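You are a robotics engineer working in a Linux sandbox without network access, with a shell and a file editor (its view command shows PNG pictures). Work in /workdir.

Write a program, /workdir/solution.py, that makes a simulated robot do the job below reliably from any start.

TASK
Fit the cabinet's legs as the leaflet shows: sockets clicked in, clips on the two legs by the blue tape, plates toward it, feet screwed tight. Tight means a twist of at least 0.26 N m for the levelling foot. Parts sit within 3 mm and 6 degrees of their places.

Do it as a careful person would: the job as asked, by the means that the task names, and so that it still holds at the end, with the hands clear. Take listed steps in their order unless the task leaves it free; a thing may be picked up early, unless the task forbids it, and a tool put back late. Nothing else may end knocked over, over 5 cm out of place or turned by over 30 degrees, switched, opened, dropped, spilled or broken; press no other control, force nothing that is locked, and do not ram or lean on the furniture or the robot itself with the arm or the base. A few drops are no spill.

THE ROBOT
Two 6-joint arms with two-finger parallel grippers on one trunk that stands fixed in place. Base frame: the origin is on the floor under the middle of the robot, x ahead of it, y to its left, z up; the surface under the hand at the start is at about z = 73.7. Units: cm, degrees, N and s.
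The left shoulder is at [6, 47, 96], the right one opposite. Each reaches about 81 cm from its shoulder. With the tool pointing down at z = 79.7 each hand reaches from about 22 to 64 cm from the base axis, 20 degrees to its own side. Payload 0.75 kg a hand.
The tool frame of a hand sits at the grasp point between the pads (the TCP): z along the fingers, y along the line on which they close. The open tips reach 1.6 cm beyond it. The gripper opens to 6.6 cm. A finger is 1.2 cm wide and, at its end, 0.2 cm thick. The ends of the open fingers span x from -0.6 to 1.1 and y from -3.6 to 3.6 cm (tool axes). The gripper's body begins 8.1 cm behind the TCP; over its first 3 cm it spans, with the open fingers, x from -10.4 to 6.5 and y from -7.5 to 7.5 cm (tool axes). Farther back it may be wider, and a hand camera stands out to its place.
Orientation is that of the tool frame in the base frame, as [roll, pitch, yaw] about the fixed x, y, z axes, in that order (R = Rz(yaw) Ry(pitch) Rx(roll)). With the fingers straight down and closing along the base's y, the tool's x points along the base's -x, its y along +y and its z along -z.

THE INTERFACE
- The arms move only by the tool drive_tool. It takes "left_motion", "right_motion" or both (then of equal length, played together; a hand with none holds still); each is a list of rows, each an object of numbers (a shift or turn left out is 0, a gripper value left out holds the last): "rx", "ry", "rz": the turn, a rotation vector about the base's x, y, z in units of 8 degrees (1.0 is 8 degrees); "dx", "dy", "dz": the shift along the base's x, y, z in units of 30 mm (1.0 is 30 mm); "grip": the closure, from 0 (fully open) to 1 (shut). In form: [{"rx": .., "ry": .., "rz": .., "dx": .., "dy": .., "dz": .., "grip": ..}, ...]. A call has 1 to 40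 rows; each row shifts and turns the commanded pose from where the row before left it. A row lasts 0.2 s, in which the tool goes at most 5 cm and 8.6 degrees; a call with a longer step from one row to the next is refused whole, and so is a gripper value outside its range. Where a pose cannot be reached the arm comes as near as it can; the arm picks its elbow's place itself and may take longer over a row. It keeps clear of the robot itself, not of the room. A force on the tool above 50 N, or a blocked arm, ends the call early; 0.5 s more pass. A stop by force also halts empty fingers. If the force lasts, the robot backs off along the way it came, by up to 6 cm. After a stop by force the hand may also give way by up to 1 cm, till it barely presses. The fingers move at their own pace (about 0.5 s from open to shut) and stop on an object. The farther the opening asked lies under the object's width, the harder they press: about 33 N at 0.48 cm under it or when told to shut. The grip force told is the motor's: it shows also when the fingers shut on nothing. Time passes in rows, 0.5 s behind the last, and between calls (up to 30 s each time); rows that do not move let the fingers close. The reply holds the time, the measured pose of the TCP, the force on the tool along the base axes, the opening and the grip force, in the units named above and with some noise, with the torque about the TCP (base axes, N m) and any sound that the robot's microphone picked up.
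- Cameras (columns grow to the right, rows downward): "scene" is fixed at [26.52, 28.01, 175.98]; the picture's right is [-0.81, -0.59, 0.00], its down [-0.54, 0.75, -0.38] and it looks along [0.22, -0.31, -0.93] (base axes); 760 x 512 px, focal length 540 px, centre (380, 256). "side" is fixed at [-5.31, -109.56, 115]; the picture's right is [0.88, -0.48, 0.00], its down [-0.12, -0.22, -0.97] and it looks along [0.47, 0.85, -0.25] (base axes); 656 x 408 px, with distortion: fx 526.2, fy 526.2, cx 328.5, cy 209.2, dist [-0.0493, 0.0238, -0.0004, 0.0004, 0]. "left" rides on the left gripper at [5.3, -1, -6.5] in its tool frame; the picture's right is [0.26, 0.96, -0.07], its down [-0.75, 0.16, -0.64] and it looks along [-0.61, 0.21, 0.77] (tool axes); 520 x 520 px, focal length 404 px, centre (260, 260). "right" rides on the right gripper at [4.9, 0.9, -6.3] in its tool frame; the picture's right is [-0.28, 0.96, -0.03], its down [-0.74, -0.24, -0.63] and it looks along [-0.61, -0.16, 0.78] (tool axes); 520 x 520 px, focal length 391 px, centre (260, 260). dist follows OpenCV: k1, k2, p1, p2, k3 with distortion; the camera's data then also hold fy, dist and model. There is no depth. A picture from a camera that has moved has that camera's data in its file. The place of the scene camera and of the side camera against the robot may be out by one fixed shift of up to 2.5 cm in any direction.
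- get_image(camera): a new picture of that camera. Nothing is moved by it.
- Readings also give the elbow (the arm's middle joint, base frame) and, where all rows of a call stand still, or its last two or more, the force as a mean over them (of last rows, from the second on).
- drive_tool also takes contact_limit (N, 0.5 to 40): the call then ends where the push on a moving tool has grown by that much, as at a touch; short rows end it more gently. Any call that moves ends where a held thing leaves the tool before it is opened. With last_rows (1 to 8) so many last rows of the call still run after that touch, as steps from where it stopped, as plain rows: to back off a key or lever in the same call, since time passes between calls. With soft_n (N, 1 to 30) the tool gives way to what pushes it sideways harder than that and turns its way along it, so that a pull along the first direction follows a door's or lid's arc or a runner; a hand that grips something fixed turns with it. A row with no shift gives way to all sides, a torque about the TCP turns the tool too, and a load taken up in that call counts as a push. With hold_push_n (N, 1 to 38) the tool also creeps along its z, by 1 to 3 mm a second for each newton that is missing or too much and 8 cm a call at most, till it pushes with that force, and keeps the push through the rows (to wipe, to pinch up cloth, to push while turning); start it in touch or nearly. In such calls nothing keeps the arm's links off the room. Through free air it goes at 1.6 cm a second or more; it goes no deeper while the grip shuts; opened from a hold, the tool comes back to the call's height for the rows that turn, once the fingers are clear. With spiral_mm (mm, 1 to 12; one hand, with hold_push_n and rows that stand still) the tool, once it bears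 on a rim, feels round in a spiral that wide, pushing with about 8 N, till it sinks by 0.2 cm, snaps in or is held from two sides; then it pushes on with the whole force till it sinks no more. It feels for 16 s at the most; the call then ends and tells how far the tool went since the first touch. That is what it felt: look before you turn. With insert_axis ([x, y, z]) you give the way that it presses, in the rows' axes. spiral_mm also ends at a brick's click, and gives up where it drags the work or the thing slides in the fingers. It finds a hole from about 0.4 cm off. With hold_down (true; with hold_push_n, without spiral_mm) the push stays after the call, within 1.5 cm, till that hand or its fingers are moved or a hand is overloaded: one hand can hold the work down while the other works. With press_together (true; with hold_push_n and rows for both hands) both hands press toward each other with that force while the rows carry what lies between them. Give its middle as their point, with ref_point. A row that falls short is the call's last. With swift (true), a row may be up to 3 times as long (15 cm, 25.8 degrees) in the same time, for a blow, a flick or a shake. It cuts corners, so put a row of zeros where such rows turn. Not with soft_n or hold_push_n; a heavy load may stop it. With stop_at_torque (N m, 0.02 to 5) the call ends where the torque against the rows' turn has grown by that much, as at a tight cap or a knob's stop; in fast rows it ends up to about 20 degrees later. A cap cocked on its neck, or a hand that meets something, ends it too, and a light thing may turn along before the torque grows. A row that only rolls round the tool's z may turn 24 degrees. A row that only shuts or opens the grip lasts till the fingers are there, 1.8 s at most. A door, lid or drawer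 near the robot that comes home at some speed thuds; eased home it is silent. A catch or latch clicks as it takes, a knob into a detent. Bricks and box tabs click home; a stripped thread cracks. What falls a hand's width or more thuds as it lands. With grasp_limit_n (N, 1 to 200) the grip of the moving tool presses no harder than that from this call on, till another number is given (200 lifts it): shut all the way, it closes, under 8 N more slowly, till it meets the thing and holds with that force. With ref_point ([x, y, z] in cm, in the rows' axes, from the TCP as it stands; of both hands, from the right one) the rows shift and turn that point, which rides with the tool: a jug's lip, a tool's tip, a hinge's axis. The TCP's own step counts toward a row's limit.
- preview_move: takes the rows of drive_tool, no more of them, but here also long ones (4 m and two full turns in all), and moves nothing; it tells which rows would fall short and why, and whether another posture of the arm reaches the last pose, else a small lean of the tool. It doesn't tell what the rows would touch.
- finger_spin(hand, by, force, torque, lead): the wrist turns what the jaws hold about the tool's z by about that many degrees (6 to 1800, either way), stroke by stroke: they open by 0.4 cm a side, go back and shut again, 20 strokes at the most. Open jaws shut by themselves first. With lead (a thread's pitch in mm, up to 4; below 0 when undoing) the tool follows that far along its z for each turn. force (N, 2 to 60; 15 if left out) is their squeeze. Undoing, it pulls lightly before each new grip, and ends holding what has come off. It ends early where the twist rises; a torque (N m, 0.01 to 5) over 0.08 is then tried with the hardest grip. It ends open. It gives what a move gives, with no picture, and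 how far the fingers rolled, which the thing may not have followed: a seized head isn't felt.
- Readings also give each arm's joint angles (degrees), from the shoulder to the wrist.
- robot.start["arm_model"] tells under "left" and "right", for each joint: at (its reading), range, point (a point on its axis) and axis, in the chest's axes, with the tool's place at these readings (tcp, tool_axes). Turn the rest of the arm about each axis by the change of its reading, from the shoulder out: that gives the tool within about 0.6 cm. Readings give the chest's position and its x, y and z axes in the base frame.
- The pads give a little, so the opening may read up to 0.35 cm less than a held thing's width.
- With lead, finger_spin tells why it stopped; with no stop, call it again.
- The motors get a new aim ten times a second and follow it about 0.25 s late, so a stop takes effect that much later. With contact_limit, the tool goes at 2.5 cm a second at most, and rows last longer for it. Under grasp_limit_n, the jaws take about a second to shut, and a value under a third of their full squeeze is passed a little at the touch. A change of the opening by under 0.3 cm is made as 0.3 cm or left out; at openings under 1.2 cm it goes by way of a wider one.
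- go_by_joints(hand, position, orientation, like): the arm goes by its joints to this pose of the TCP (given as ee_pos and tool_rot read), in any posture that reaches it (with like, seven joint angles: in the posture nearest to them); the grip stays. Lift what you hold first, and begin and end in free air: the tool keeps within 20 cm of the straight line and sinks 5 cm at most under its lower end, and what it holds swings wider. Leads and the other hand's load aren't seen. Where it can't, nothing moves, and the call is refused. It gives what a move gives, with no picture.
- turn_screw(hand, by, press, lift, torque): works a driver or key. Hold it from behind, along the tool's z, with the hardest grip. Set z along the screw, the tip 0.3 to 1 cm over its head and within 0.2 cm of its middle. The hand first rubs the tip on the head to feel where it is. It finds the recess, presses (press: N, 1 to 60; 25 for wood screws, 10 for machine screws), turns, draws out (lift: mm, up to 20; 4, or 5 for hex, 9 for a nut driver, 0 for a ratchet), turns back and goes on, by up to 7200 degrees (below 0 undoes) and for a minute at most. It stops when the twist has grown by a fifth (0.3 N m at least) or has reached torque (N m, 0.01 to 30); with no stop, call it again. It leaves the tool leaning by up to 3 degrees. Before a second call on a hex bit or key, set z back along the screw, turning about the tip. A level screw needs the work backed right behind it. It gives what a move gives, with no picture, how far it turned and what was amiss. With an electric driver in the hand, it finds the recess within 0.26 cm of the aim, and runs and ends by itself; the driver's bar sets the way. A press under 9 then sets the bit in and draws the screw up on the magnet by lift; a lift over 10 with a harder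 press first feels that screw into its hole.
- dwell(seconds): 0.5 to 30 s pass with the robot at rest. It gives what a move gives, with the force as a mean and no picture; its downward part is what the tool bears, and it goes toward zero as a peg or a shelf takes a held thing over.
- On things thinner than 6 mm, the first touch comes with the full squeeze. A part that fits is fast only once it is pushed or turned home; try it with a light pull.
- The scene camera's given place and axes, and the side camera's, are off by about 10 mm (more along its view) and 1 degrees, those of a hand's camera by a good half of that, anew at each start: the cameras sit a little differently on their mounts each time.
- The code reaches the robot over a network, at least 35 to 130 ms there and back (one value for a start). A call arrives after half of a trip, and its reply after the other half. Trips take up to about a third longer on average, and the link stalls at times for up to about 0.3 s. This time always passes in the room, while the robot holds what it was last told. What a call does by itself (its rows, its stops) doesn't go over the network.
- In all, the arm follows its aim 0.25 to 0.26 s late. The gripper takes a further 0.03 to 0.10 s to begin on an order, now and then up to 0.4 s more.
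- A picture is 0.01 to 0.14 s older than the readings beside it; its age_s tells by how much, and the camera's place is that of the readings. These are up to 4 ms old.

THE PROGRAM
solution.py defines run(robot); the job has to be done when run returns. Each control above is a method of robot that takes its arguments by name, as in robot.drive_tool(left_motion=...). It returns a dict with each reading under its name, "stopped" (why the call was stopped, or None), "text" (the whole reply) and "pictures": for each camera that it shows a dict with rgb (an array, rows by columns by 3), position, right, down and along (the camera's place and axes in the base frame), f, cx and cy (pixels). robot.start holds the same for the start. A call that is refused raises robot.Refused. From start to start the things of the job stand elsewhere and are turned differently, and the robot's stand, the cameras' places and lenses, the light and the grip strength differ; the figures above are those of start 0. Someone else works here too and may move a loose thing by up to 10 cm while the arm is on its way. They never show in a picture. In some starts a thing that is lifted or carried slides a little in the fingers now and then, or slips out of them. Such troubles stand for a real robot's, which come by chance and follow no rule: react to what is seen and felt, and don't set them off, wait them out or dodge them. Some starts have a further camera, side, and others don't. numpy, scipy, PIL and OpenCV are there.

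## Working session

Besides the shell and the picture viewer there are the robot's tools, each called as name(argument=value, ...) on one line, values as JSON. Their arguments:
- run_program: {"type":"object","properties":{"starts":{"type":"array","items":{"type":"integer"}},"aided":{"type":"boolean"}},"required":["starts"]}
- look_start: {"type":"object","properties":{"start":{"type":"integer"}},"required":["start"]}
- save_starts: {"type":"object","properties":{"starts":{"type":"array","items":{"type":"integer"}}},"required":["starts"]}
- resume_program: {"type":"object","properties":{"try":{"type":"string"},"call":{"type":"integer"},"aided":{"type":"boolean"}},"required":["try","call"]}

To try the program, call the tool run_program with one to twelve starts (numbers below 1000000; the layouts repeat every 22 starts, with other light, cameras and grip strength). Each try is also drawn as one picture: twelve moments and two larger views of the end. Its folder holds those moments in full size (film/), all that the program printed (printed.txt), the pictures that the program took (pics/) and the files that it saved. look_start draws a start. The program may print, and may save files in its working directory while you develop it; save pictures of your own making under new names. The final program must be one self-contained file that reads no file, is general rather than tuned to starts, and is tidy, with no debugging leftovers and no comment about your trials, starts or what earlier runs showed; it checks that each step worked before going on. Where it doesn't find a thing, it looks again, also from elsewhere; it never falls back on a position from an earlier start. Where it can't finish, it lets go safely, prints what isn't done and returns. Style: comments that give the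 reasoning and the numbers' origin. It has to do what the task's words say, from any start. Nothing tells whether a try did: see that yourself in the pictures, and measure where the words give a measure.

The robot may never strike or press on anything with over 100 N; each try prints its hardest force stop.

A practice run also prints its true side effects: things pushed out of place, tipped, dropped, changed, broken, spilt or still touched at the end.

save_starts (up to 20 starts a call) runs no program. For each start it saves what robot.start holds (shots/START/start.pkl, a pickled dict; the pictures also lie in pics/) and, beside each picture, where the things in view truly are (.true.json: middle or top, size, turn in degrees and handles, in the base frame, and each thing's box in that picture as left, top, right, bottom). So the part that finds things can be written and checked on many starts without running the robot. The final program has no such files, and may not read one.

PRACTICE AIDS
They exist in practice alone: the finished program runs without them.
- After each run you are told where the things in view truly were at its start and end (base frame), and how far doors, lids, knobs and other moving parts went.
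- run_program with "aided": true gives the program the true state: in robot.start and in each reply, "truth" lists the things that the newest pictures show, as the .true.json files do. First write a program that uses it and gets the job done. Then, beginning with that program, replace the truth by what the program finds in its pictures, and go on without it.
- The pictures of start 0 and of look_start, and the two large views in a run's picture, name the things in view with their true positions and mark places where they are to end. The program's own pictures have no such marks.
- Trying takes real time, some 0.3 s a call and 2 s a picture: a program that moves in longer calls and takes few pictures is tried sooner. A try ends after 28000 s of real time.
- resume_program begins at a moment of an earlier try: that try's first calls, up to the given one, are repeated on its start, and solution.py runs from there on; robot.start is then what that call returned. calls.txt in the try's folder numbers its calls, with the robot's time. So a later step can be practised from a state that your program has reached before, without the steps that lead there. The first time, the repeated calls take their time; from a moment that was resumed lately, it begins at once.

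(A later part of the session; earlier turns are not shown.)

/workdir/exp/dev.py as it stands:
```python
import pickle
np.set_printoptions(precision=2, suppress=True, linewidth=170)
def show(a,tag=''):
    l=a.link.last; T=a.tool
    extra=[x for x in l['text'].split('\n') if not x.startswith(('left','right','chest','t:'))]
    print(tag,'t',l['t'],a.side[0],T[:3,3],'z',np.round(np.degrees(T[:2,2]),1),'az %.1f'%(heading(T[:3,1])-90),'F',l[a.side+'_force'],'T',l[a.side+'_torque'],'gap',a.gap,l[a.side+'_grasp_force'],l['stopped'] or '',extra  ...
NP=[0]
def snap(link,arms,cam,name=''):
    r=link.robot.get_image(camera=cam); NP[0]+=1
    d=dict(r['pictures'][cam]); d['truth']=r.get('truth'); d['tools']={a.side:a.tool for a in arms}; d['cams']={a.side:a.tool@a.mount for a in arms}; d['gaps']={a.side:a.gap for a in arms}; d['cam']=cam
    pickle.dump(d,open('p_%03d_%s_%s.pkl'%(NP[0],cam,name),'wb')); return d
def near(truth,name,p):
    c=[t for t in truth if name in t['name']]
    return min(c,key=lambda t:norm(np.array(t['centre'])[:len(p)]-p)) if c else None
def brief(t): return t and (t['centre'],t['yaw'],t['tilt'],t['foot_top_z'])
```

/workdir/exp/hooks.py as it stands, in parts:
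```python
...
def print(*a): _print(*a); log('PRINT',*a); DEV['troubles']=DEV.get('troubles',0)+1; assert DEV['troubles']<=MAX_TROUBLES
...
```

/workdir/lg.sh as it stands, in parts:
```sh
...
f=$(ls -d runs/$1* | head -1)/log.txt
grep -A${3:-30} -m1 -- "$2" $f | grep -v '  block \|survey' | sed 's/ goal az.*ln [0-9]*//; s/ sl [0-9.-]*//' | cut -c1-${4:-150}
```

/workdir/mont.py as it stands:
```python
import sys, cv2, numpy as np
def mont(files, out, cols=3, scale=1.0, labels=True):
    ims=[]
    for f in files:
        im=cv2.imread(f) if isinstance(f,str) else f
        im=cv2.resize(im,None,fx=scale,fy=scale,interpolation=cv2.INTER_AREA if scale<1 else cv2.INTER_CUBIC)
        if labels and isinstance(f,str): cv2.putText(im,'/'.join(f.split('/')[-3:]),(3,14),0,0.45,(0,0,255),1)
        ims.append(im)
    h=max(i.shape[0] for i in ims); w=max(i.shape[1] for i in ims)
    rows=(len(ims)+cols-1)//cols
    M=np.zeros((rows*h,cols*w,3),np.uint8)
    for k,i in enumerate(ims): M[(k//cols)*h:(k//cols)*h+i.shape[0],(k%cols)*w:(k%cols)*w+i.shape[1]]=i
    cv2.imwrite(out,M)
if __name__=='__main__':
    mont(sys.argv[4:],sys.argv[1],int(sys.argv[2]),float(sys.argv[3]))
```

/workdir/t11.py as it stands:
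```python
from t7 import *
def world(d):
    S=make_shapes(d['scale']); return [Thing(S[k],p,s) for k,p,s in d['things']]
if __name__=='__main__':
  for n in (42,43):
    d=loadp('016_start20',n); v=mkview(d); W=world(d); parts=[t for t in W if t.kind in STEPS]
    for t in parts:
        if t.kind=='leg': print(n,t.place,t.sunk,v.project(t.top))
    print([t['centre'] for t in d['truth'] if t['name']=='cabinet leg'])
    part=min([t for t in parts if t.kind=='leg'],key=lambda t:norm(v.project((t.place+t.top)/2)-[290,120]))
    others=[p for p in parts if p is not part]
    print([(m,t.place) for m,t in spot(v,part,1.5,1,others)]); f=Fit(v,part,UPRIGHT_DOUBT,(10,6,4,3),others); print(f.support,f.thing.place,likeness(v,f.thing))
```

```bash
cd /workdir && cat src/30_shapes.py src/45_finding.py
```

```text
# ---------------------------------------------------------------------------
# The things. Sizes were measured in pictures, for a panel 38 cm long; the whole kit is
# larger or smaller by one common scale, which calibration finds.
# ---------------------------------------------------------------------------

# How a face differs from what lies round it, as weights of red, green and blue.
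DARK, PALE, WOOD, BLUE = range(4)
TINTS = np.array([[-0.33, -0.34, -0.33], [-0.6, 0.0, 1.6], [1.5, 0.0, -0.5], [-1.0, 0.0, 1.0]], np.float32)


def disc(radius, z, x=0.0, y=0.0, count=48):
    angles = np.arange(count) * 2 * np.pi / count
    return np.c_[x + radius * np.cos(angles), y + radius * np.sin(angles), np.full(count, z)]


def oblong(x0, x1, y0, y1, z):
    return np.array([[x0, y0, z], [x1, y0, z], [x1, y1, z], [x0, y1, z]], float)


def prism(face, height):
    return np.vstack([face, face + UP * height])


def drum(radius, z0, z1, bevel):
    return np.vstack([prism(disc(radius - bevel, z0), z1 - z0), prism(disc(radius, z0 + bevel), z1 - z0 - 2 * bevel)])


def fluted(points):
    """Points of the foot's head, moved in or out to lie on its 16 flutes."""
    wave = 0.024 * np.cos(16 * np.arctan2(points[:, 1], points[:, 0])) * (points[:, 2] > -0.01)
    return points * (1 + wave[:, None] * [1, 1, 0])


def along(corners, step, lengths=None, closed=True):
    """Evenly spread points on a polygon, and its direction at each."""
    ends = np.roll(corners, -1, axis=0)
    lengths = norm(ends - corners, axis=1) if lengths is None else lengths
    marks = np.r_[0, np.cumsum(lengths if closed else lengths[:-1])]
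    count = max(int(marks[-1] / step), 1)
    places = np.interp((np.arange(count) + 0.5) / count * marks[-1], marks, np.arange(len(marks)))
    i = np.minimum(places.astype(int), len(corners) - 1)
    return corners[i] + (ends - corners)[i] * (places - i)[:, None], unit((ends - corners)[i])


class Shape:
    """A kind of thing. Its origin is the middle of the face that it rests on when fitted, z is up.

    solids and stems are convex; stems (pegs, tenon, stud) are hidden while the thing sits in a hole.
    marks are edges on upward faces: (points, directions, tint), with the tinted side on their left."""

    def __init__(self, name, scale, tint, solids=(), stems=(), marks=(), waist=0.0, period=None):
        self.name, self.scale, self.tint = name, scale, tint
        self.solids, self.stems = [s * scale for s in solids], [s * scale for s in stems]
        self.marks = [(points * scale, ways, shade) for points, ways, shade in marks]
        self.waist = waist * scale  # its width where the fingers take it
        self.period = period  # the turn after which it looks the same; None if it is round
        corners = np.vstack(self.solids + self.stems + [np.zeros(3)])
        self.height, self.stem = corners[:, 2].max(), -corners[:, 2].min()
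        self.radius = norm(corners[:, :2], axis=1).max()


PANEL = np.array([19.0, 14.5, 1.8])  # half length, half depth, thickness; the tape is at -y
CORNERS = {"front left": (-13.5, -9.0, 0), "front right": (13.5, -9.0, 0),
           "back left": (-13.5, 9.0, 0), "back right": (13.5, 9.0, 0)}
PEG_OFFSET = 1.6
FLUTE_TURNS = (-7.5, 0.0, 7.5)  # from one of these a fit finds the turn of a foot's flutes
TAPE_EDGE = -12.9
BOARDS = {"panel": PANEL, "socket block": np.array([8.5, 8.0, 1.8]), "leg block": np.array([8.0, 15.5, 2.2])}
HOMES = {"socket": "socket block", "leg": "leg block", "foot": "leg block"}  # the pegs lie along their block's x


def make_shapes(scale):
    x, y, _ = PANEL
    rim = np.array([[x, TAPE_EDGE, 0], [x, y, 0], [-x, y, 0], [-x, TAPE_EDGE, 0]])
    tape = np.array([[x, TAPE_EDGE, 0.04], [-x, TAPE_EDGE, 0.04]])
    holes = [(*along(disc(0.5, 0, cx + side * PEG_OFFSET, cy), 0.2), DARK)
             for cx, cy, _ in CORNERS.values() for side in (-1, 1)]
    plate = np.array([[-0.9, -2.53, 1.72], [-2.19, -2.53, 1.72], [-2.19, -2.92, 1.72]])
    plate = np.vstack([plate, plate[::-1] * [-1, 1, 1]])
    shapes = [
        Shape("panel", scale, WOOD, period=360,
              marks=[(*along(rim, 0.5, closed=False), WOOD), (*along(tape, 0.5, closed=False), BLUE)] + holes),
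        Shape("print", scale, DARK, solids=[oblong(-5.8, 5.8, -9.6, -7.0, 0), oblong(-1.2, 1.2, -12.3, -9.6, 0)]),
        Shape("socket", scale, DARK, waist=4.2, period=180,
              solids=[drum(2.7, 0, 0.38, 0.04), drum(2.09, 0.3, 2.7, 0.08)],
              stems=[prism(disc(0.43, -1.2, side * PEG_OFFSET, count=16), 1.2) for side in (-1, 1)],
              marks=[(*along(oblong(-1.025, 1.025, -1.025, 1.025, 2.7), 0.2), DARK)]),
        Shape("leg", scale, DARK, waist=3.2, period=90,
              solids=[drum(1.6, 0, 7.5, 0.09)],
              stems=[prism(oblong(-0.935, 0.935, -0.935, 0.935, -1.8), 1.8)],
              marks=[(*along(disc(1.105, 7.39), 0.25), DARK)]),
        Shape("clip", scale, PALE, waist=4.15, period=360,  # ring, plate (at -y, as the panel's tape), neck
              solids=[drum(2.1, 0, 1.85, 0.1), prism(oblong(-2.19, 2.19, -2.9, -2.53, 0.02), 1.7),
                      prism(oblong(-0.81, 0.81, -2.6, -1.9, 0.07), 1.71)],
              marks=[(*along(disc(1.81, 1.81)[::-1], 0.25), PALE),
                     (*along(np.roll(disc(2.075, 1.79), 8, axis=0)[:41], 0.3, closed=False), PALE),
                     (*along(plate, 0.45, closed=False), PALE)]),
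        Shape("foot", scale, PALE, waist=4.75,
              solids=[drum(2.33, 0, 1.6, 0.07)],
              stems=[drum(1.0, -1.8, 0, 0.1)],
              marks=[(*along(disc(2.33, 1.55), 0.17), PALE)])]
    shapes += [Shape(name, scale, WOOD, period=180, marks=[(*along(slab(np.eye(4), *BOARDS[name][:2]), 0.5), WOOD)])
               for name in set(HOMES.values())]
    return {shape.name: shape for shape in shapes}


def slab(pose, half_length, half_depth):
    """The corners of a board's top."""
    return carry(pose, oblong(-half_length, half_length, -half_depth, half_depth, 0))


class Thing:
    """A shape at a pose. It is sunk while its stem is in a hole."""

    def __init__(self, shape, pose, sunk=True):
        self.shape, self.pose, self.sunk = shape, pose, sunk

    def at(self, pose):
        return Thing(self.shape, pose, self.sunk)

    @property
    def kind(self):
        return self.shape.name

    @property
    def place(self):
        return self.pose[:3, 3]

    @property
    def solids(self):
        return self.shape.solids + ([] if self.sunk else self.shape.stems)

    @property
    def bodies(self):
        return [carry(self.pose, solid) for solid in self.solids]

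    @property
    def top(self):
        return carry(self.pose, UP * self.shape.height)

    def outside(self, points):
        """How far points lie outside this board, seen from above; below 0 over it."""
        return (np.abs(carry(inv(self.pose), points)[..., :2]) - BOARDS[self.kind][:2] * self.shape.scale).max(axis=-1)


def bodies_of(things):
    return [body for thing in things for body in thing.bodies]


def near_any(thing, others, distance=3.5):
    return any(norm((other.place - thing.place)[:2]) < distance for other in others)


# ---------------------------------------------------------------------------
# Finding things
# ---------------------------------------------------------------------------

TABLE_GUESS = 73.7  # from the robot's description; it only aims the first looks
WORK_AREA = (24.0, 82.0)  # in x: from the robot's own stand to the end of its reach
UPRIGHT_DOUBT = (1.0, 1.0, 0.06, 0.7, 0.7, 15.0)  # of a thing that stands on a known level


def likeness(view, thing):
    """The score of a thing's edges, or 0 if its colour is wrong for its kind."""
    points, ways, _, outer = outline(view, thing, 2.0)
    pixels, normals = view.lay(carry(thing.pose, points[outer]), ways[outer] @ thing.pose[:3, :3].T)
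    hidden, pixel = view.mask(view.cover), view.pixel_size(thing.place)
    shown = ~view.read(hidden, pixels)
    if shown.sum() < 12:
        return 0.0
    around = np.median(view.read(view.sharp, (pixels - normals * (2 + 0.2 / pixel))[shown]), axis=0)
    if thing.shape.tint == DARK:
        inside = view.read(view.sharp, (pixels + normals * 0.6 / pixel)[shown]).mean(axis=1)
        right = np.percentile(inside, 80) < 0.8 * around.mean()
    else:
        ring = carry(thing.pose, disc(1.9, thing.shape.height))
        right = np.median(view.read(view.rgb, view.project(ring))[:, 2]) > 0.75 * np.median(view.rgb[::8, ::8, 2])
    return float(scores(view, thing, np.zeros((1, 3)), blur_for(pixel), hidden)[0]) * right


def spot(view, thing, radius, count=3, others=(), doubt=UPRIGHT_DOUBT):
    """Upright things of this kind, on this level, within about radius: (likeness, thing), the best first."""
    hidden, pixel = view.mask(view.cover), view.pixel_size(thing.place)
    blur, tile = blur_for(pixel), min(radius, max(3.0, 30 * pixel))
    # An outline changes with the side that it is seen from, so it is drawn anew for each tile.
    tiles = [thing.at(shifted(thing.pose, middle)) for middle in grid(radius + tile - 0.01, 2 * tile)]
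    tiles = [t for t in tiles if WORK_AREA[0] - tile < t.place[0] < WORK_AREA[1] + tile
             and np.all(np.abs(view.project(t.place) - view.centre) < view.size / 2 + 2 * tile / pixel)]
    turns = {"socket": range(-45, 45, 9), "clip": range(0, 360, 8), "foot": range(0, 22, 3)}.get(thing.kind, [0])
    found = []
    for pose in peaks(view, tiles, grid(tile + blur * pixel, 1.2 * blur * pixel), blur, hidden, count):
        guesses = [thing.at(turned(pose, pose[:3, 3], turn)) for turn in turns]
        pose = (peaks(view, guesses, grid(0.3, 0.1), blur, hidden, 1) or [pose])[0]
        reaches = (10, 6, 4, 3) if pixel < 0.1 else (3, 2, 2)
        fit = Fit(view, thing.at(pose), doubt, reaches, [o for o in others if norm(o.place - pose[:3, 3]) > 3])
        if fit.support > 0.55 and WORK_AREA[0] < fit.thing.place[0] < WORK_AREA[1]:
            found.append((likeness(view, fit.thing), fit.thing))
    return sorted((pair for pair in found if pair[0] > 0.0), key=lambda pair: -pair[0])


def quarter_turns(seen, known):
    """A socket's square hole leaves a quarter turn open; this is the turn that brings it nearest to the known."""
    turn = yaw_of(known.pose) - yaw_of(seen.pose)
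    return turn - wrap(turn, 90)


def tenon_turn(view, leg, others):
    """The turn of a held leg at which its tenon best covers what is dark beyond the leg's rim.

    Often only one corner of it shows, or nothing; so a turn has to be earned, by 1 pixel in 4 degrees."""
    turns = np.arange(-45, 45, 1.5)
    free = ~view.mask(view.cover + leg.bodies[:1] + bodies_of(others), 1)
    tenons = [view.mask([carry(spun(leg.pose, turn), leg.shape.stems[0])], 0) & free for turn in turns]
    around = view.mask([carry(leg.pose, disc(2.2, -leg.shape.stem))]) & free
    brightness = view.rgb.mean(axis=2)
    darkness = np.clip(4.5 - 6 * brightness / np.percentile(np.r_[brightness[around], BLACK], 75), -1, 1)
    return turns[np.argmax([darkness[tenon].sum() for tenon in tenons] - np.abs(turns) / 4)]


def find_panel(view, panel, radius, turn, doubt, others=()):
    """The best fit of the panel if it may be radius and turn away from its pose."""
    hidden = view.mask(view.cover + bodies_of(others))
    guesses = [panel.at(turned(panel.pose, panel.place, angle)) for angle in np.arange(-turn, turn + 0.1, 3.0)]
    fits = [Fit(view, panel.at(pose), doubt, (26, 18, 12, 8, 5, 3, 3), others)
            for pose in peaks(view, guesses, grid(radius, 0.5), 5.0, hidden, 8) + [panel.pose]]
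    return max(fits, key=lambda fit: (fit.support - 0.5) * fit.count)


def panel_by_its_tape(view):
    """The panel's rough pose and scale in the scene picture, or None. Each blue patch is tried as its tape."""
    level = TABLE_GUESS + PANEL[2]
    blueness = view.sharp @ TINTS[BLUE] / (view.sharp.mean(axis=2) + BLACK)
    _, labels, stats, _ = cv2.connectedComponentsWithStats((blueness > np.median(blueness) + 0.25).astype(np.uint8))
    shape, hidden, fits = make_shapes(1.0)["panel"], view.mask(view.cover), []
    eye = view.pose[:3, 3]
    for label in np.argsort(-stats[1:, cv2.CC_STAT_AREA])[:5] + 1:
        patch = view.on_level(np.argwhere(labels == label)[:, ::-1], level)
        middle = patch.mean(axis=0)
        yaw = heading(np.linalg.svd(patch - middle, full_matrices=False)[2][0])
        # A larger panel looks as a nearer one does.
        guesses = [Thing(shape, upright(eye + (middle - eye) / scale, yaw + turn) @ frame([0, PANEL[1] - 0.8, 0]))
                   for scale in np.arange(0.86, 1.15, 0.02) for turn in (-2, 0, 2, 178, 180, 182)]
        slides = np.arange(-15, 15.1, 0.5)[:, None] * toward(yaw)  # a part of the tape may be hidden
        fits += [Fit(view, Thing(shape, pose), (3, 3, 5, 0.7, 0.7, 3), (6, 4, 3, 2))
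                 for pose in peaks(view, guesses, slides, 2.0, hidden, 1)]
    best = max(fits, key=lambda fit: fit.support * fit.count, default=None)
    if best is None or best.support < 0.55:
        return None
    scale = (eye[2] - level) / (eye[2] - best.pose[2, 3])
    return upright(eye + (best.thing.place - eye) * scale, yaw_of(best.pose)), scale


def table_edge(view, level, panel):
    """The table's near edge, as a frame whose x points onto the table.

    It is the first long straight edge with plain table behind it; floor boards run the same way,
    but show nearer. If there is none, the edge is taken to be right at the panel."""
    corners = slab(panel.pose, *PANEL[:2] * panel.shape.scale)
    lengthwise = np.arange(-40, 40.1, 0.5)[:, None] * [0, 1, 0]
    logs, hidden, lines = np.log(view.sharp + BLACK), view.mask([corners], 4), []
    for yaw in np.arange(-16, 16.1, 0.4):
        ahead = (corners @ toward(yaw)).min() - np.arange(-2.4, 20, 0.2)
        pixels = view.project((lengthwise + ahead[:, None, None] * [1, 0, 0]) @ rot_z(yaw).T + UP * level)
        colours = cv2.remap(logs, *pixels.astype(np.float32).transpose(2, 0, 1), cv2.INTER_LINEAR)
        steps = np.minimum(np.abs(colours[2:] - colours[:-2]).max(axis=2) / 0.12, 1) ** 2
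        plain = (1 - steps) * ~view.read(hidden, pixels[1:-1])
        shares = (steps[8:] * plain[4:-4] * plain[2:-6] * plain[:-8]).mean(axis=1)
        lines += [(share, place, yaw) for share, place in zip(shares, ahead[9:]) if share > 0.3]
    if not lines:
        return upright([corners[:, 0].min(), 0, level], 0)
    clearest = max(lines)[0]
    farthest = max(place for share, place, _ in lines if share > 0.7 * clearest)
    _, place, yaw = max(line for line in lines if line[1] > farthest - 1.0)
    return upright(toward(yaw) * place + UP * level, yaw)


def find_block(view, block, parts, others):
    """The wooden block that these parts stand in, or that was last seen at this pose; or None."""
    hidden = view.mask(view.cover + bodies_of(others))
    poses = [block.pose]
    if parts:
        middle = [*np.median([part.place[:2] for part in parts], axis=0), block.place[2]]
        guesses = [block.at(upright(middle, yaw)) for yaw in range(0, 180, 4)]
        for radius in (2, 13):  # a full block has its parts evenly round its middle
            poses += peaks(view, guesses, grid(radius, 0.6), 2.0, hidden, 3)
    # The socket block is only 1 cm longer than wide, so the quarter turn is tried again at full sharpness.
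    blocks = [Fit(view, block.at(turned(pose, pose[:3, 3], turn)), (1, 1, 0.1, 0.1, 0.1, 4), (4, 3, 2, 2), others).thing
              for pose in poses for turn in (0, 90)]
    marks = [scores(view, block, np.zeros((1, 3)), 1.0, hidden)[0] for block in blocks]
    filled = [np.mean([block.outside(part.place) < -2 for part in parts] or 0) for block in blocks]
    best = int(np.argmax(np.add(marks, np.multiply(filled, 0.3))))
    log("  block", block.kind, marks[best], filled[best])  #DEV
    return blocks[best] if marks[best] + 0.3 * filled[best] > 0.5 else None
```

```bash
cd /workdir && cat src/40_vision.py; cat src/10_geometry.py
```

```text
# ---------------------------------------------------------------------------
# Vision: a thing's expected edges are laid on the picture and moved until they fit.
# Only steps of colour count, relative to the brightness, so light and colour cast don't matter.
# ---------------------------------------------------------------------------

BLACK = 14.0  # grey levels added to the brightness, so that the grain of dark areas isn't taken for edges


def finger_bodies(tool, gap, margin):
    """Wedges round the two fingers, as far back as a hand camera sees them."""
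    inner = gap / 2 - margin
    wedge = np.vstack([oblong(-0.6 - margin, 0.8 + margin, inner, gap / 2 + 0.3 + margin, 1.8 + margin),
                       oblong(-2.0 - margin, 2.0 + margin, inner + 0.3, gap / 2 + 4.0 + margin, -5.6)])
    return [carry(tool, wedge * [1, side, 1]) for side in (-1, 1)]


class View:
    """A picture, the pose of its camera, and the bodies (fingers, load) that hide a part of it."""

    def __init__(self, picture, pose, cover=()):
        self.rgb = np.asarray(picture["rgb"], np.float32)
        self.sharp = cv2.GaussianBlur(self.rgb, (0, 0), 0.8)
        self.focal, self.centre = picture["f"], np.array([picture["cx"], picture["cy"]]) - 0.5
        self.size = np.array(self.rgb.shape[1::-1])
        self.pose, self.cover, self.fields = pose, list(cover), {}

    def project(self, points):
        seen = (points - self.pose[:3, 3]) @ self.pose[:3, :3]
        return seen[..., :2] / np.maximum(seen[..., 2:], 0.3) * self.focal + self.centre

    def on_level(self, pixels, z):
        rays = np.c_[(pixels - self.centre) / self.focal, np.ones(len(pixels))] @ self.pose[:3, :3].T
        return self.pose[:3, 3] + rays * ((z - self.pose[2, 3]) / rays[:, 2:])

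    def pixel_size(self, point):
        return norm(point - self.pose[:3, 3]) / self.focal

    def lay(self, points, ways):
        """The pixels of edge points, and the unit normals there toward the tinted side."""
        pixels = self.project(points)
        way = unit(self.project(points + 0.01 * ways) - pixels)
        return pixels, np.stack([way[..., 1], -way[..., 0]], axis=-1)

    def mask(self, bodies, margin=2):
        mask = np.zeros(self.rgb.shape[:2], np.uint8)
        for body in bodies:
            if ((body - self.pose[:3, 3]) @ self.pose[:3, 2]).max() > 1:
                hull = cv2.convexHull(np.round(self.project(body)).astype(np.int32))
                cv2.fillConvexPoly(mask, hull, 1)
                cv2.polylines(mask, [hull], True, 1, 2 * margin)
        mask[:3] = mask[-3:] = mask[:, :3] = mask[:, -3:] = 1
        return mask > 0

    def read(self, image, pixels):
        index = np.clip(np.round(pixels), 0, self.size - 1).astype(int)
        return image[index[..., 1], index[..., 0]]

    def field(self, blur):
        """For each pixel and tint, the way in which that tint grows; of length near 1 at any clear edge."""
        if blur not in self.fields:
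            soft = cv2.GaussianBlur(self.rgb, (0, 0), blur)
            slopes = np.stack(np.gradient(soft @ TINTS.T, axis=(1, 0)), axis=-1)
            slopes *= (blur / (soft.mean(axis=2) + BLACK))[..., None, None]
            self.fields[blur] = slopes / np.sqrt((slopes ** 2).sum(axis=-1, keepdims=True) + 0.08 ** 2)
        return self.fields[blur]


def outline(view, thing, step=4.0):
    """The edges that a thing shows to a view: points and directions in its own frame, tints,
    and whether each is on the silhouette (the others are marks)."""
    points, ways, tints, outer = [], [], [], []
    images = [view.project(body).astype(np.float32) for body in thing.bodies]
    orders = [cv2.convexHull(image, clockwise=True, returnPoints=False)[:, 0] for image in images]
    hulls = [image[order] for image, order in zip(images, orders)]
    for i, (solid, order) in enumerate(zip(thing.solids, orders)):
        lengths = norm(np.roll(hulls[i], -1, axis=0) - hulls[i], axis=1)
        spots, directions = along(solid[order], max(step, lengths.sum() / 120), lengths)
        free = np.array([all(cv2.pointPolygonTest(hull, tuple(pixel), True) < -0.7 for hull in hulls[:i] + hulls[i + 1:])
                         for pixel in view.project(carry(thing.pose, spots))])
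        points.append(spots[free]), ways.append(directions[free])
        tints += [thing.shape.tint] * free.sum()
        outer += [True] * free.sum()
    eye = carry(inv(thing.pose), view.pose[:3, 3])
    for spots, directions, tint in thing.shape.marks:
        free = unit(eye - spots)[:, 2] > 0.15  # a face seen flatter than 9 degrees shows no marks
        points.append(spots[free]), ways.append(directions[free])
        tints += [tint] * free.sum()
        outer += [False] * free.sum()
    points, ways = np.vstack(points), np.vstack(ways)
    if thing.kind == "foot" and view.pixel_size(thing.place) < 0.07:  # from farther off it looks round
        points, ways = fluted(points), unit(fluted(points + 0.01 * ways) - fluted(points))
    return points, ways, np.array(tints, int), np.array(outer, bool)


def scores(view, thing, shifts, blur, hidden):
    """How well the thing's edges agree with the picture, from -1 to 1, after each of many small shifts."""
    points, ways, tints, outer = outline(view, thing, 2.0)
    some = np.flatnonzero(~outer | (tints == DARK) | outer.all())  # the shaded sides of pale things hardly show
    some = some[np.linspace(0, len(some) - 1, min(len(some), 50 if thing.solids else 200)).astype(int)]
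    points = carry(thing.pose, points[some])
    normals = view.lay(points, ways[some] @ thing.pose[:3, :3].T)[1]
    x, y, z = (np.add.outer(shifts @ axis, (points - view.pose[:3, 3]) @ axis) for axis in view.pose[:3, :3].T)
    z = view.focal / np.maximum(z, 0.3)
    columns = np.clip(x * z + (view.centre[0] + 0.5), 0, view.size[0] - 1).astype(int)
    rows = np.clip(y * z + (view.centre[1] + 0.5), 0, view.size[1] - 1).astype(int)
    shown = ~hidden[rows, columns]
    agreement = np.einsum("spc,pc,sp->s", view.field(blur)[rows, columns, tints[some]], normals, shown)
    return agreement / np.maximum(shown.sum(axis=1), 0.6 * len(some) + 1)


def edge_offsets(view, pixels, normals, tints, reach, either_way):
    """How far along each normal the picture's edge lies, and whether there is one."""
    steps = np.arange(-reach - 1, reach + 1.1, 0.5)
    line = (pixels[:, None] + steps[None, :, None] * normals[:, None]).astype(np.float32)
    colours = cv2.remap(view.sharp, line[..., 0], line[..., 1], cv2.INTER_CUBIC, borderMode=cv2.BORDER_REPLICATE)
    change = colours[:, 2:] - colours[:, :-2]
    slope = np.einsum("psc,pc->ps", change, TINTS[tints])
    slope = np.where(either_way[:, None], np.maximum(slope, 0.7 * np.abs(change).mean(axis=2)), slope)
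    before, here, after = slope[:, :-2], slope[:, 1:-1], slope[:, 2:]
    strength = here / (colours[:, 2:-2].mean(axis=2) + BLACK) * ((here >= before) & (here >= after) & (here > 1.2))
    best = (np.sqrt(strength) * np.exp(-0.7 * (steps[2:-2] / reach) ** 2)).argmax(axis=1)
    pick = np.arange(len(best)), best
    bend = np.minimum(before[pick] - 2 * here[pick] + after[pick], -1e-6)
    return steps[2:-2][best] + 0.25 * (before[pick] - after[pick]) / bend, strength[pick] > 0.018


class Fit:
    """The pose at which a thing's edges lie best on the picture.

    doubt is how far the guess may be off along and about the axes of the frame `about` (by default
    the thing's own). Afterwards, support is the share of its visible edge that the picture confirms,
    closeness a finer measure of the same, and weight the inverse covariance of the pose in that frame."""

    def __init__(self, view, thing, doubt, reaches=(10, 6, 4, 3, 3), others=(), about=None):
        self.thing, self.weight = thing.at(thing.pose), np.zeros((6, 6))
        about = thing.pose if about is None else about
        seat, firmness = inv(thing.pose) @ about, np.diag(1 / np.array(doubt, float) ** 2)
        eye = view.pose[:3, 3]
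        # Other things spoil a silhouette even from behind, but they hide marks only if they are higher.
        top = thing.place[2] + thing.shape.height
        bodies = bodies_of(others)
        hidden = view.mask(view.cover + [body for body in bodies if body[:, 2].max() > top + 0.2], 3)
        spoilt = view.mask(view.cover + bodies, 3)
        for reach in reaches:
            pose = self.thing.pose
            local, ways, tints, outer = outline(view, self.thing)
            pixels, normals = view.lay(carry(pose, local), ways @ pose[:3, :3].T)
            shown = ~np.where(outer, view.read(spoilt, pixels), view.read(hidden, pixels))
            # What lies behind a pale thing's outline, or behind the far rim of its top, may be paler still.
            far = (np.cross(ways, UP) * (local - carry(inv(pose), eye))).sum(axis=1) > 0
            either = (outer | far) & (tints == PALE)
            local, tints, either, pixels, normals = (a[shown] for a in (local, tints, either, pixels, normals))
            self.support, self.closeness, self.count = 0.0, 0.0, len(local)
            if self.count < 12:
                return
            offsets, found = edge_offsets(view, pixels, normals, tints, reach, either)
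            for _ in range(4):
                here, points = self.thing.pose @ seat, carry(self.thing.pose, local)
                misses = ((view.project(points) - pixels) * normals).sum(axis=1) - offsets
                seen = (points - eye) @ view.pose[:3, :3]
                pull = np.c_[normals, -(normals * seen[:, :2]).sum(axis=1) / seen[:, 2]] * view.focal / seen[:, 2:]
                pull = pull @ view.pose[:3, :3].T
                rates = np.c_[pull @ here[:3, :3], np.radians(np.cross(points - here[:3, 3], pull) @ here[:3, :3])]
                trust = found / (1 + (misses / (reach / 4)) ** 2) ** 2
                self.weight = rates.T @ (rates * trust[:, None])
                step = np.linalg.solve(self.weight + firmness,
                                       rates.T @ (trust * misses) + firmness @ to_six(inv(about) @ here))
                self.thing.pose = here @ from_six(-step) @ inv(seat)
            self.support = float(np.mean(found & (np.abs(misses) < 1.3)))
            self.closeness = float(np.mean(found / (1 + (misses / 0.7) ** 2)))
            self.debug = pixels, normals, offsets, found, misses, local  #DEV

    @property
    def pose(self):
        return self.thing.pose


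def blur_for(pixel_size):
    """About 1.5 mm, in pixels: the search's step, and enough to smooth a knurl."""
    return 1.0 if pixel_size > 0.1 else 2.0 if pixel_size > 0.055 else 3.5


def grid(radius, step):
    ticks = np.arange(-np.floor(radius / step), np.floor(radius / step) + 1) * step
    return np.stack(np.meshgrid(ticks, ticks, 0.0), axis=-1).reshape(-1, 3)


def peaks(view, guesses, shifts, blur, hidden, count):
    """The best few poses, at least 2 cm apart, among all the guesses with all the shifts."""
    found = []
    for guess in guesses:
        marks = scores(view, guess, shifts, blur, hidden)
        for _ in range(min(count, 3)):
            best = marks.argmax()
            found.append((marks[best], shifted(guess.pose, shifts[best])))
            marks[norm(shifts - shifts[best], axis=1) < 2.0] = -1
    poses = []
    for mark, pose in sorted(found, key=lambda pair: -pair[0]):
        if mark > 0 and len(poses) < count and all(norm(pose[:3, 3] - other[:3, 3]) > 2.0 for other in poses):
            poses.append(pose)
    return poses


import functools
import itertools

import cv2
import numpy as np
from scipy.ndimage import map_coordinates
from scipy.optimize import least_squares
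from scipy.spatial.transform import Rotation

# ---------------------------------------------------------------------------
# Geometry. Poses are 4 x 4 matrices; lengths are in cm, angles in degrees.
# ---------------------------------------------------------------------------

UP = np.array([0.0, 0.0, 1.0])
DOWN = np.diag([-1.0, 1.0, -1.0])  # the tool's axes with the fingers straight down
norm = np.linalg.norm
inv = np.linalg.inv


def rot(vector):
    return cv2.Rodrigues(np.radians(np.asarray(vector, float)))[0]


def rotvec(matrix):
    return np.degrees(Rotation.from_matrix(matrix[:3, :3]).as_rotvec())


def rot_y(angle):
    return rot([0, angle, 0])


def rot_z(angle):
    return rot([0, 0, angle])


def frame(position=(0, 0, 0), axes=np.eye(3)):
    pose = np.eye(4)
    pose[:3, :3], pose[:3, 3] = axes, position
    return pose


def upright(position, yaw):
    return frame(position, rot_z(yaw))


def from_six(six):
    return frame(six[:3], rot(six[3:]))


def to_six(pose):
    return np.r_[pose[:3, 3], rotvec(pose)]


def carry(pose, points):
    return np.asarray(points, float) @ pose[:3, :3].T + pose[:3, 3]


def shifted(pose, shift):
    return frame(pose[:3, 3] + shift, pose[:3, :3])


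def raised(pose, height):
    return shifted(pose, UP * height)


def turned(pose, centre, angle):
    """The pose turned about the plumb line through centre."""
    return upright(centre, angle) @ frame(-np.asarray(centre)) @ pose


def spun(pose, angle):
    """The pose turned about its own z."""
    return pose @ upright((0, 0, 0), angle)


def between(a, b, share):
    turn = rotvec(b[:3, :3] @ a[:3, :3].T)
    return frame(a[:3, 3] + (b[:3, 3] - a[:3, 3]) * share, rot(turn * share) @ a[:3, :3])


def heading(vector):
    return float(np.degrees(np.arctan2(vector[1], vector[0])))


def toward(angle):
    return rot_z(angle)[:, 0]


def yaw_of(pose):
    return heading(pose[:3, 0])


def tilt_of(pose):
    return float(np.degrees(np.arccos(np.clip(pose[2, 2], -1, 1))))


def wrap(angle, period=360.0):
    return (angle + period / 2) % period - period / 2


def unit(vector):
    return vector / np.maximum(norm(vector, axis=-1, keepdims=True), 1e-9)


def leaning(azimuth, lean):
    """Tool axes with the fingers swung up from plumb by lean, toward azimuth."""
    return rot_z(azimuth) @ rot_y(-lean) @ DOWN


class Trouble(Exception):
    """A step that didn't work; its text says which."""


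class Stopped(Trouble):
    """A move that the robot ended early."""


class Missing(Trouble):
    """A part that the fingers didn't find between them."""
```

```bash
cd /workdir && f() { grep -v "stops so far" runs/$1/log.txt | grep -B$3 -A$4 -m1 -- "$2" | grep -v '  block ' | sed 's/ goal az.*ln [0-9]*//' | cut -c1-210; echo; }; f 023_start127 "PRINT" 9 4; f 023_start128 "PRINT" 5 7; f 023_start130 "PRINT" 7 5; f 022_start117 "slipped" 6 3
```

```text
 270 #36 c185   panel sup 1.00/63 sup 0.83/152 [0.06 0.18 0.05 0.15 -0.26 -0.09] panel[40.25 -1.69 75.70] y-85 t0.3 (err[-0.25 -0.09 0.04] y0 T0)
 270 #36 c185   seat sup 1.00/152 [-0.01 -0.02 0.17 2.17 -2.06 0.21] socket[47.61 12.01 75.84] y-84 t3.3 (err[-0.23 -0.06 0.06] y1 T3)
 274 #36 c188   round l[47.50 12.08 78.24] az -40 ln 0 sl 5.2 Fz 3 Tz -0.08 gap 6.00 off[-0.03 0.02 -0.05]
 282 #36 c193   press 18 l[47.53 12.04 78.07] az -40 ln 3 sl 4.0 Fz 21 Tz 0.11 gap 3.90 off[0.01 -0.01 0.00] heard: snap
 288 #37 c198   panel sup 1.00/62 sup 1.00/153 [-0.07 -0.12 0.04 -0.07 -0.04 0.64] panel[40.12 -1.64 75.69] y-84 t0.1 (err[-0.19 -0.14 0.03] y0 T0)
 288 #37 c198   seat sup 1.00/154 [0.00 -0.01 0.06 0.42 -0.70 0.01] socket[47.34 12.14 75.73] y-84 t0.8 (err[-0.27 -0.16 0.05] y0 T1)
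 288 #37 c198 == back right socket 0
 291 #38 c200   look 12.50 [0.12 0.02 0.08] socket[71.55 35.50 75.71] y96 t0.3 (err[-0.36 0.10 0.03] y1 T0)
 300 #38 c209   round l[70.91 35.66 77.83] az -10 ln 28 sl 2.9 Fz 2 Tz -0.06 gap 6.00 off[-0.17 0.08 -0.43]
 302 #38 c211 PRINT back right socket: the fingers missed the socket
 302 #38 c211 == back right socket 1
 316 #39 c222 survey 28.82 -4.80 panel[40.13 -1.64 75.66] y-84 t0.0 (err[-0.17 -0.14 -0.01] y0 T0) socket block[67.60 30.76 75.61] y96 t0.0 leg block[46.46 -36.33 76.10] y97 t0.1 (err[0.06 -0.23 0.04] y1 T0) so

1015 #72 c653   seat sup 0.86/177 [0.05 -0.03 0.03 0.12 0.44 10.25] foot[33.48 -13.11 85.85] y-79 t0.3 (err[0.08 -0.71 0.05] y0 T0)
1015 #72 c653 == back left foot 0
1019 #73 c655   look 12.50 [-0.12 -0.14 0.11] foot[66.33 -38.33 75.81] y81 t0.3 (err[-0.47 -1.53 0.11] y-0 T0)
1025 #73 c661   round r[66.07 -38.31 77.95] az 10 ln 12 sl 2.8 Fz -2 Tz -0.04 gap 6.42 off[-0.01 0.05 -0.01]
1035 #74 c666   load sup 0.26/138 [-0.19 0.03 0.07 -0.96 -0.71 -1.00] foot[35.00 7.08 80.46] y120 t1.4 (err[0.40 -0.82 0.36] y0 T3)
1035 #74 c666 PRINT back left foot: the foot can't be made out in the fingers
1035 #74 c666 == back left foot 1
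1048 #75 c675 survey 32.16 -2.40 panel[42.43 0.90 75.23] y-89 t0.0 (err[0.43 -0.90 -0.09] y-1 T0) socket block[64.52 36.35 75.20] y81 t0.0 leg block[54.68 -31.74 75.73] y79 t0.0 (err[-0.22 -1.14 0.00] y-1 T0) f
1057 #76 c677   load sup 0.87/143 [-0.12 -0.00 -0.35 0.21 3.31 -2.97] foot[38.18 -0.85 79.80] y118 t3.4 (err[0.28 -0.85 -0.10] y-0 T4)
1057 #76 c677   panel sup 1.00/34 sup 1.00/46 [-0.13 -0.03 -0.02 -0.07 -0.15 -0.38] panel[42.40 1.03 75.21] y-89 t0.2 (err[0.40 -0.78 -0.11] y-1 T0)
1064 #76 c683   down r[42.38 -4.43 79.53] az 50 ln 15 sl 8.5 Fz 4 Tz 0.06 gap 4.68 off[0.06 0.04 0.03]

1085 #72 c662   look 12.50 [-0.02 -0.28 0.10] foot[66.36 -43.28 75.52] y76 t0.1 (err[-0.24 0.32 -0.18] y-0 T0)
1090 #72 c666   round r[66.18 -43.22 77.53] az -0 ln 8 sl 1.7 Fz -4 Tz 0.00 gap 6.60 off[-0.01 0.06 -0.09]
1101 #73 c671   load sup 0.96/142 [-0.04 0.05 0.06 -0.07 -0.12 0.13] foot[33.57 5.63 83.18] y136 t0.7 (err[-0.33 0.23 -0.11] y-0 T1)
1101 #73 c671   panel sup 1.00/33 [-0.00 -0.02 0.00 -0.00 0.00 -0.03] panel[40.68 -0.67 75.19] y-105 t0.0 (err[-0.32 0.23 -0.17] y0 T0)
1106 #73 c674   down r[38.56 2.28 79.03] az 59 ln 9 sl 3.3 Fz 4 Tz 0.03 gap 4.40 off[0.00 0.01 -0.02]
1118 #74 c680   look 12.50 [0.20 0.13 0.06] foot[38.75 2.51 76.96] y136 t0.4 (err[-0.25 0.11 -0.04] y-0 T0)
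1130 #74 c692   round l[38.91 2.25 79.35] az -50 ln 12 sl 8.1 Fz -4 Tz 0.07 gap 6.60 off[0.33 -0.46 0.27]
1130 #74 c692 PRINT back left foot: the fingers don't get round the foot
1130 #74 c692 == back left foot 1
1144 #75 c702 survey 29.75 -2.40 panel[40.77 -0.69 75.19] y-105 t0.0 (err[-0.23 0.21 -0.17] y0 T0) leg block[55.79 -36.49 75.33] y76 t0.0 (err[-0.22 0.51 -0.32] y0 T0) socket block[65.74 36.42 75.25] y49 t0.0 f
1150 #76 c704   look 12.50 [-0.01 -0.20 0.23] foot[43.40 -37.58 75.56] y80 t0.3 (err[-0.20 0.22 -0.13] y-0 T0)
```

```bash
cd /workdir && f() { grep -v "stops so far" runs/$1/log.txt | grep -B$3 -A$4 -m1 -- "$2" | grep -v '  block ' | sed 's/ goal az.*ln [0-9]*//' | cut -c1-250; echo; }; f 022_start117 "PRINT" 4 3; cat pv.py | head -30; python3 pv.py 023_start128 74,76 2 1; cat runs/022_start117/printed.txt
```

```text
 504 #52 c347 == front left leg 0
 511 #53 c350   look 12.50 [0.01 -0.03 -0.06] leg[58.98 -34.54 75.77] y50 t0.1 (err[0.18 -0.13 -0.12] y-16 T0)
 518 #53 c355   round r[58.93 -34.52 80.02] az 10 ln 0 sl 5.0 Fz 2 Tz 0.04 gap 5.40 off[-0.06 0.02 -0.13]
 528 #53 c359   !! ['stopped in row 20 (right hand): the held thing left the tool; the commanded pose is now the measured one']
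 528 #53 c359 PRINT front left leg: the right arm was stopped (stopped in row 20 (right hand): the held thing left the tool; the commanded pose is now the measured one)
 528 #53 c359 == front left leg 1

"""pv.py run n,n,n [cols] [scale] [crop x0,y0,x1,y1] [gamma] [nofit]"""
import sys,glob,pickle,cv2,numpy as np
from mont import mont
def loadp(run,n):
    d=pickle.load(open(glob.glob(f'runs/{run}*')[0]+'/p_%03d.pkl'%int(n),'rb')); d['rgb']=cv2.imdecode(d['rgb'],1); return d
if __name__=='__main__':
    a=sys.argv[1:]+[None]*6; ims=[]
    for n in a[1].split(','):
        run=a[0]
        if ':' in n: run,n=n.split(':')
        d=loadp(run,n); k=float(a[3] or 1); im=d['rgb'][:,:,::-1]; im=(255*(im/255.)**float(a[5] or .8)).astype(np.uint8)
        im=cv2.resize(im,None,fx=k,fy=k,interpolation=cv2.INTER_CUBIC if k>=1 else cv2.INTER_AREA)
        if not a[6]:
          for px,nn,off,found,miss,_ in d['fits']:
            for p,ok,ms in zip(px,found,miss): cv2.circle(im,tuple(np.round(((p+.5)*k-.5)*16).astype(int).tolist()),14,(0,255,0) if ok and abs(ms)<1.3 else (0,160,255) if ok else (0,0,255),-1,cv2.LINE_AA,4)
        if a[4] and a[4]!='-':
            x0,y0,x1,y1=[int(int(v)*k) for v in a[4].split(',')]; im=im[y0:y1,x0:x1].copy()
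        cv2.putText(im,str(n),(3,20),0,.7,(0,0,255),2); ims.append(im)
    mont(ims,'v/a.png',int(a[2] or 3),1)
front left leg: the right arm was stopped (stopped in row 20 (right hand): the held thing left the tool; the commanded pose is now the measured one)
front right clip: the fingers don't get round the clip
front right clip: the fingers don't get round the clip
front right clip: the fingers don't get round the clip
front right clip: the clip doesn't sit right
Not done: front right clip
```

View /workdir/v/a.png

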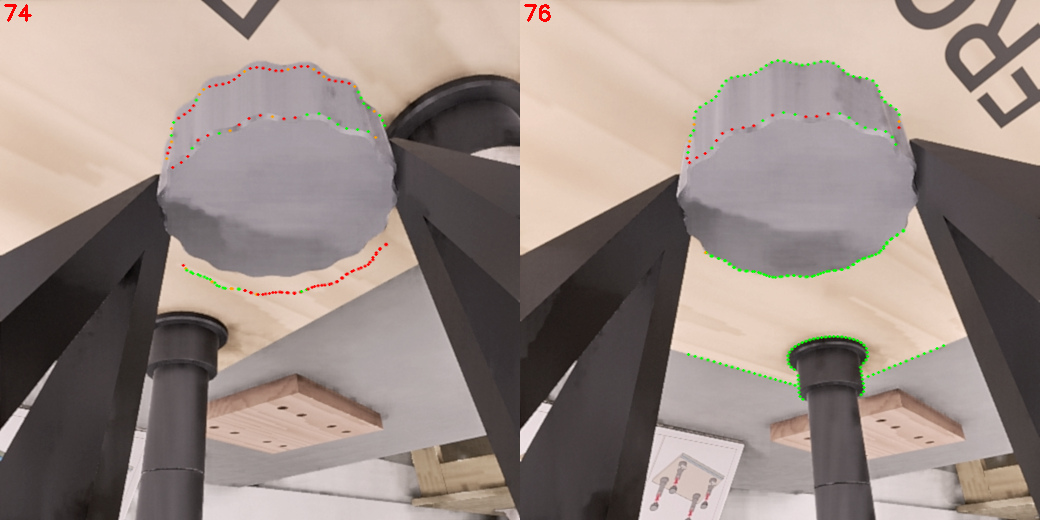

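```bash
cd /workdir && grep -v "stops so far" runs/023_start130/log.txt | grep -A70 -m1 "PRINT" | grep -v 'stroke\|block\|circle\|touch' | sed 's/ goal az.*ln [0-9]*//' | cut -c1-150 | head -24; grep -A4 -m1 PRINT runs/023_start130/log.txt | grep survey | cut -c230-900; cat t12.py; cat tr.py | head -20
```

```text
1130 #74 c692 PRINT back left foot: the fingers don't get round the foot
1130 #74 c692 == back left foot 1
1150 #76 c704   look 12.50 [-0.01 -0.20 0.23] foot[43.40 -37.58 75.56] y80 t0.3 (err[-0.20 0.22 -0.13] y-0 T0)
1155 #76 c707   round r[43.41 -37.58 77.58] az 10 ln 0 sl 20.7 Fz 3 Tz 0.00 gap 6.60 off[0.01 -0.01 -0.02]
1164 #77 c712   load sup 0.96/140 [0.03 0.05 -0.03 0.28 0.06 0.11] foot[33.79 2.35 86.05] y121 t0.6 (err[-0.31 0.25 -0.14] y-0 T1)
1164 #77 c712   panel sup 1.00/48 sup 0.00/1 sup 1.00/26 [0.00 -0.10 0.00 0.03 -0.15 0.09] panel[40.67 -0.67 75.19] y-105 t0.2 (err[-0.33 0.23 -0.17] 
1170 #77 c715   down r[40.06 -2.94 78.85] az 51 ln 0 sl 3.7 Fz 8 Tz -0.07 gap 4.36 off[-0.06 0.18 -0.03]
1182 #78 c721   look 12.50 [0.09 0.04 -0.01] foot[40.19 -2.75 76.89] y120 t0.1 (err[-0.31 0.15 -0.11] y0 T0)
1190 #78 c728   round l[40.02 -2.56 78.89] az -50 ln 12 sl 3.4 Fz -2 Tz 0.07 gap 6.60 off[-0.01 -0.00 -0.12]
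1197 #79 c733   load sup 0.95/142 [0.06 0.04 -0.01 0.01 -0.22 0.27] foot[48.98 5.23 89.62] y136 t0.3 (err[-0.32 0.23 -0.17] y-0 T0)
1197 #79 c733   panel sup 1.00/31 sup 1.00/29 [0.02 0.03 -0.02 -0.05 -0.16 -0.22] panel[40.70 -0.69 75.17] y-105 t0.2 (err[-0.30 0.20 -0.19] y0 T0)
1197 #79 c733   leg top sup 0.99/85 [-0.03 0.00 0.01]
1392 #79 c829   twists [0.19 0.10 0.12 0.17 0.27 0.37 0.38 0.42 0.42 0.47 0.68] l[51.89 9.51 86.53] az 11 ln 10 sl 1.4 Fz 9 Tz 0.65 gap 4.44 off[-0.06
1400 #80 c835   panel sup 1.00/29 sup 1.00/29 [0.00 0.11 -0.01 -0.06 -0.10 0.38] panel[40.65 -0.63 75.17] y-105 t0.1 (err[-0.25 0.17 -0.18] y0 T0)
1400 #80 c835   seat sup 0.90/175 [0.03 -0.03 0.06 0.38 -0.73 108.22] foot[52.14 9.63 84.90] y4 t0.7 (err[-0.26 0.13 -0.19] y-0 T0)
1400 #80 c835 == front left foot 0
1413 #85 c845   search 0.87 foot[38.64 2.58 76.67] y4 t0.0 (err[-0.26 0.08 -0.32] y0 T0)
1416 #86 c847   look 12.50 [-0.00 0.02 -0.02] foot[38.64 2.60 76.88] y23 t0.3 (err[-0.26 0.10 -0.12] y0 T0)
1421 #86 c852   round l[38.60 2.66 78.87] az -60 ln 0 sl 4.2 Fz 2 Tz 0.02 gap 6.60 off[-0.03 0.05 -0.04]
1428 #87 c857   load sup 0.95/142 [-0.02 0.05 0.00 0.17 0.13 0.12] foot[29.37 9.24 92.78] y31 t0.2 (err[-0.23 0.14 -0.11] y-0 T0)
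1428 #87 c857   panel sup 1.00/135 sup 0.96/28 sup 1.00/28 [0.09 -0.03 0.02 0.08 -0.02 0.10] panel[40.59 -0.71 75.21] y-104 t0.1 (err[-0.31 0.09 -0.15
1428 #87 c857   leg top sup 0.90/63 [0.01 -0.06 0.00]
1574 #87 c913   twists [0.17 0.28 0.33 0.41 0.52 0.55] l[35.11 14.39 86.56] az 103 ln 1 sl 14.2 Fz 4 Tz 0.55 gap 4.40 off[-0.00 0.10 -0.04]
1585 #88 c919   panel sup 0.82/87 sup 0.90/29 sup 0.62/60 sup 0.00/11 [0.69 -1.83 -0.02 -0.08 -0.04 -6.51] panel[38.49 -0.74 75.17] y-111 t0.1 (err[-0
.33] y76 t0.0 (err[-0.19 0.43 -0.37] y0 T0)
"""offline replay of see_load / see_panel on saved pictures"""
from t11 import *
import dev,types
def L(*a): print('   ',*['%.2f/%d c%.2f'%(x.support,x.count,x.closeness) if isinstance(x,Fit) else x.place if isinstance(x,Thing) else x for x in a])
dev.log=L
def bench(d):
    b=Job.__new__(Job); W=world(d); b.shapes=make_shapes(d['scale']); b.panel=W[0]; b.blocks={t.kind:t for t in W[1:] if t.kind in BOARDS}; b.fitted={c:{} for c in CORNERS}; b.loose=[]
    for t in W:
        if t.kind in STEPS:
            local=inv(b.panel.pose)@t.pose; c=[c for c in CORNERS if norm((local-b.seat(t.kind,c))[:2,3])<1.5]
            if c: b.fitted[c[0]][t.kind]=t.at(local)
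            else: b.loose.append(t)
    arm=types.SimpleNamespace(tool=d['tool'],gap=d['gap'],load=d['load'] and Thing(b.shapes[d['load'][0]],d['load'][1],False))
    return b,arm
if __name__=='__main__':
  for a in sys.argv[1:]:
    run,n=a.split(':'); d=loadp(run,n); b,arm=bench(d); v=mkview(d); print(a)
    try:
        if arm.load: b.see_load(arm,v)
        b.see_panel(v)
    except Trouble as e: print('   TROUBLE',e)
import sys,glob,pickle
# tr.py RUN name from : true yaw/centre of things by picture
r=glob.glob('runs/'+sys.argv[1]+'*')[0]; name=sys.argv[2]; a=int(sys.argv[3]); b=int(sys.argv[4]) if len(sys.argv)>4 else 999
for f in sorted(glob.glob(r+'/p_*.pkl')):
    n=int(f[-7:-4])
    if not a<=n<=b: continue
    d=pickle.load(open(f,'rb')); T=d['truth'] or []
    p=[t['yaw'] for t in T if 'panel' in t['name']]
    print(n,d['cam'],'panel',p,[([round(c,1) for c in t['centre']],t['yaw'],t['tilt']) for t in T if name in t['name']])
```

```bash
cd /workdir && python3 - <<'EOF'
import pickle
d=pickle.load(open('runs/023_start128/p_074.pkl','rb'))
for t in d['truth'][:3]: print(t)
EOF
cat ed.py; grep -n "snap\|thud\|heard" -h runs/022_start117/log.txt | grep -v "press " | head; grep -v "stops so far" runs/022_start117/log.txt | grep -A5 -m1 PRINT | cut -c1-900 | tail -4
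```

```text
{'name': 'cabinet floor panel', 'centre': [42.0, 1.8, 74.4], 'size': [38.8, 29.6, 1.8], 'yaw': -88.0, 'tilt': 0, 'foot_top_z': [73.5, 75.3]}
{'name': 'cabinet leg', 'centre': [51.8, -11.7, 81.0], 'size': [3.3, 3.3, 9.5], 'yaw': 91.0, 'tilt': 0, 'foot_top_z': [76.3, 85.8]}
{'name': 'kick board clip', 'centre': [32.0, 15.2, 79.0], 'size': [4.5, 5.1, 1.8], 'yaw': -87.0, 'tilt': 0, 'foot_top_z': [78.1, 79.9]}
def sub(f,a,b):
    import glob
    f=glob.glob(f'/workdir/src/{f}*')[0] if f[0].isdigit() else f; s=open(f).read(); assert s.count(a)==1,(f,s.count(a),a[:60]); open(f,'w').write(s.replace(a,b))
def span(f,a,z,b):
    """replace from a up to (not including) z"""
    import glob
    f=glob.glob(f'/workdir/src/{f}*')[0] if f[0].isdigit() else f; s=open(f).read(); assert s.count(a)==1,(f,s.count(a),a[:60]); i=s.index(a); j=s.index(z,i+1) if z else len(s); open(f,'w').write(s[:i]+b+s[j:])
 540 #54 c368   block leg block 0.96 1.00
 540 #54 c368   block socket block 0.97 0.00
 540 #54 c368 survey 31.27 -6.00 panel[42.54 2.27 75.36] y-96 t0.0 (err[0.44 -0.03 -0.19] y-0 T0) leg block[53.23 -36.65 75.85] y65 t0.0 (err[0.23 -0.05 -0.11] y-1 T0) socket block[61.29 33.90 75.30] y50 t0.0 clip[43.30 27.17 73.46] y-164 t0.0 (err[0.58 -0.11 -0.17] y0 T0) clip[44.50 35.79 73.46] y-100 t0.0 (err[0.66 -0.13 -0.17] y-1 T0) leg[41.10 -6.40 77.25] y6 t0.0 (err[0.50 0.00 -0.15] y-19 T0) foot[55.43 -42.32 75.85] y65 t0.0 (err[0.23 -0.02 -0.06] y0 T0) foot[39.56 -35.00 75.85] y65 t0.0 (err[0.26 -0.00 -0.06] y0 T0) foot[47.48 -38.67 75.85] y65 t0.0 (err[0.28 0.03 -0.06] y0 T0) foot[63.35 -45.99 75.85] y65 t0.0 (err[0.15 -0.09 -0.06] y0 T0)
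 548 #55 c370   look 12.50 [0.10 -0.16 -0.02] leg[41.20 -6.56 77.23] y25 t0.1 (err[0.60 -0.17 -0.16] y-0 T0)
```

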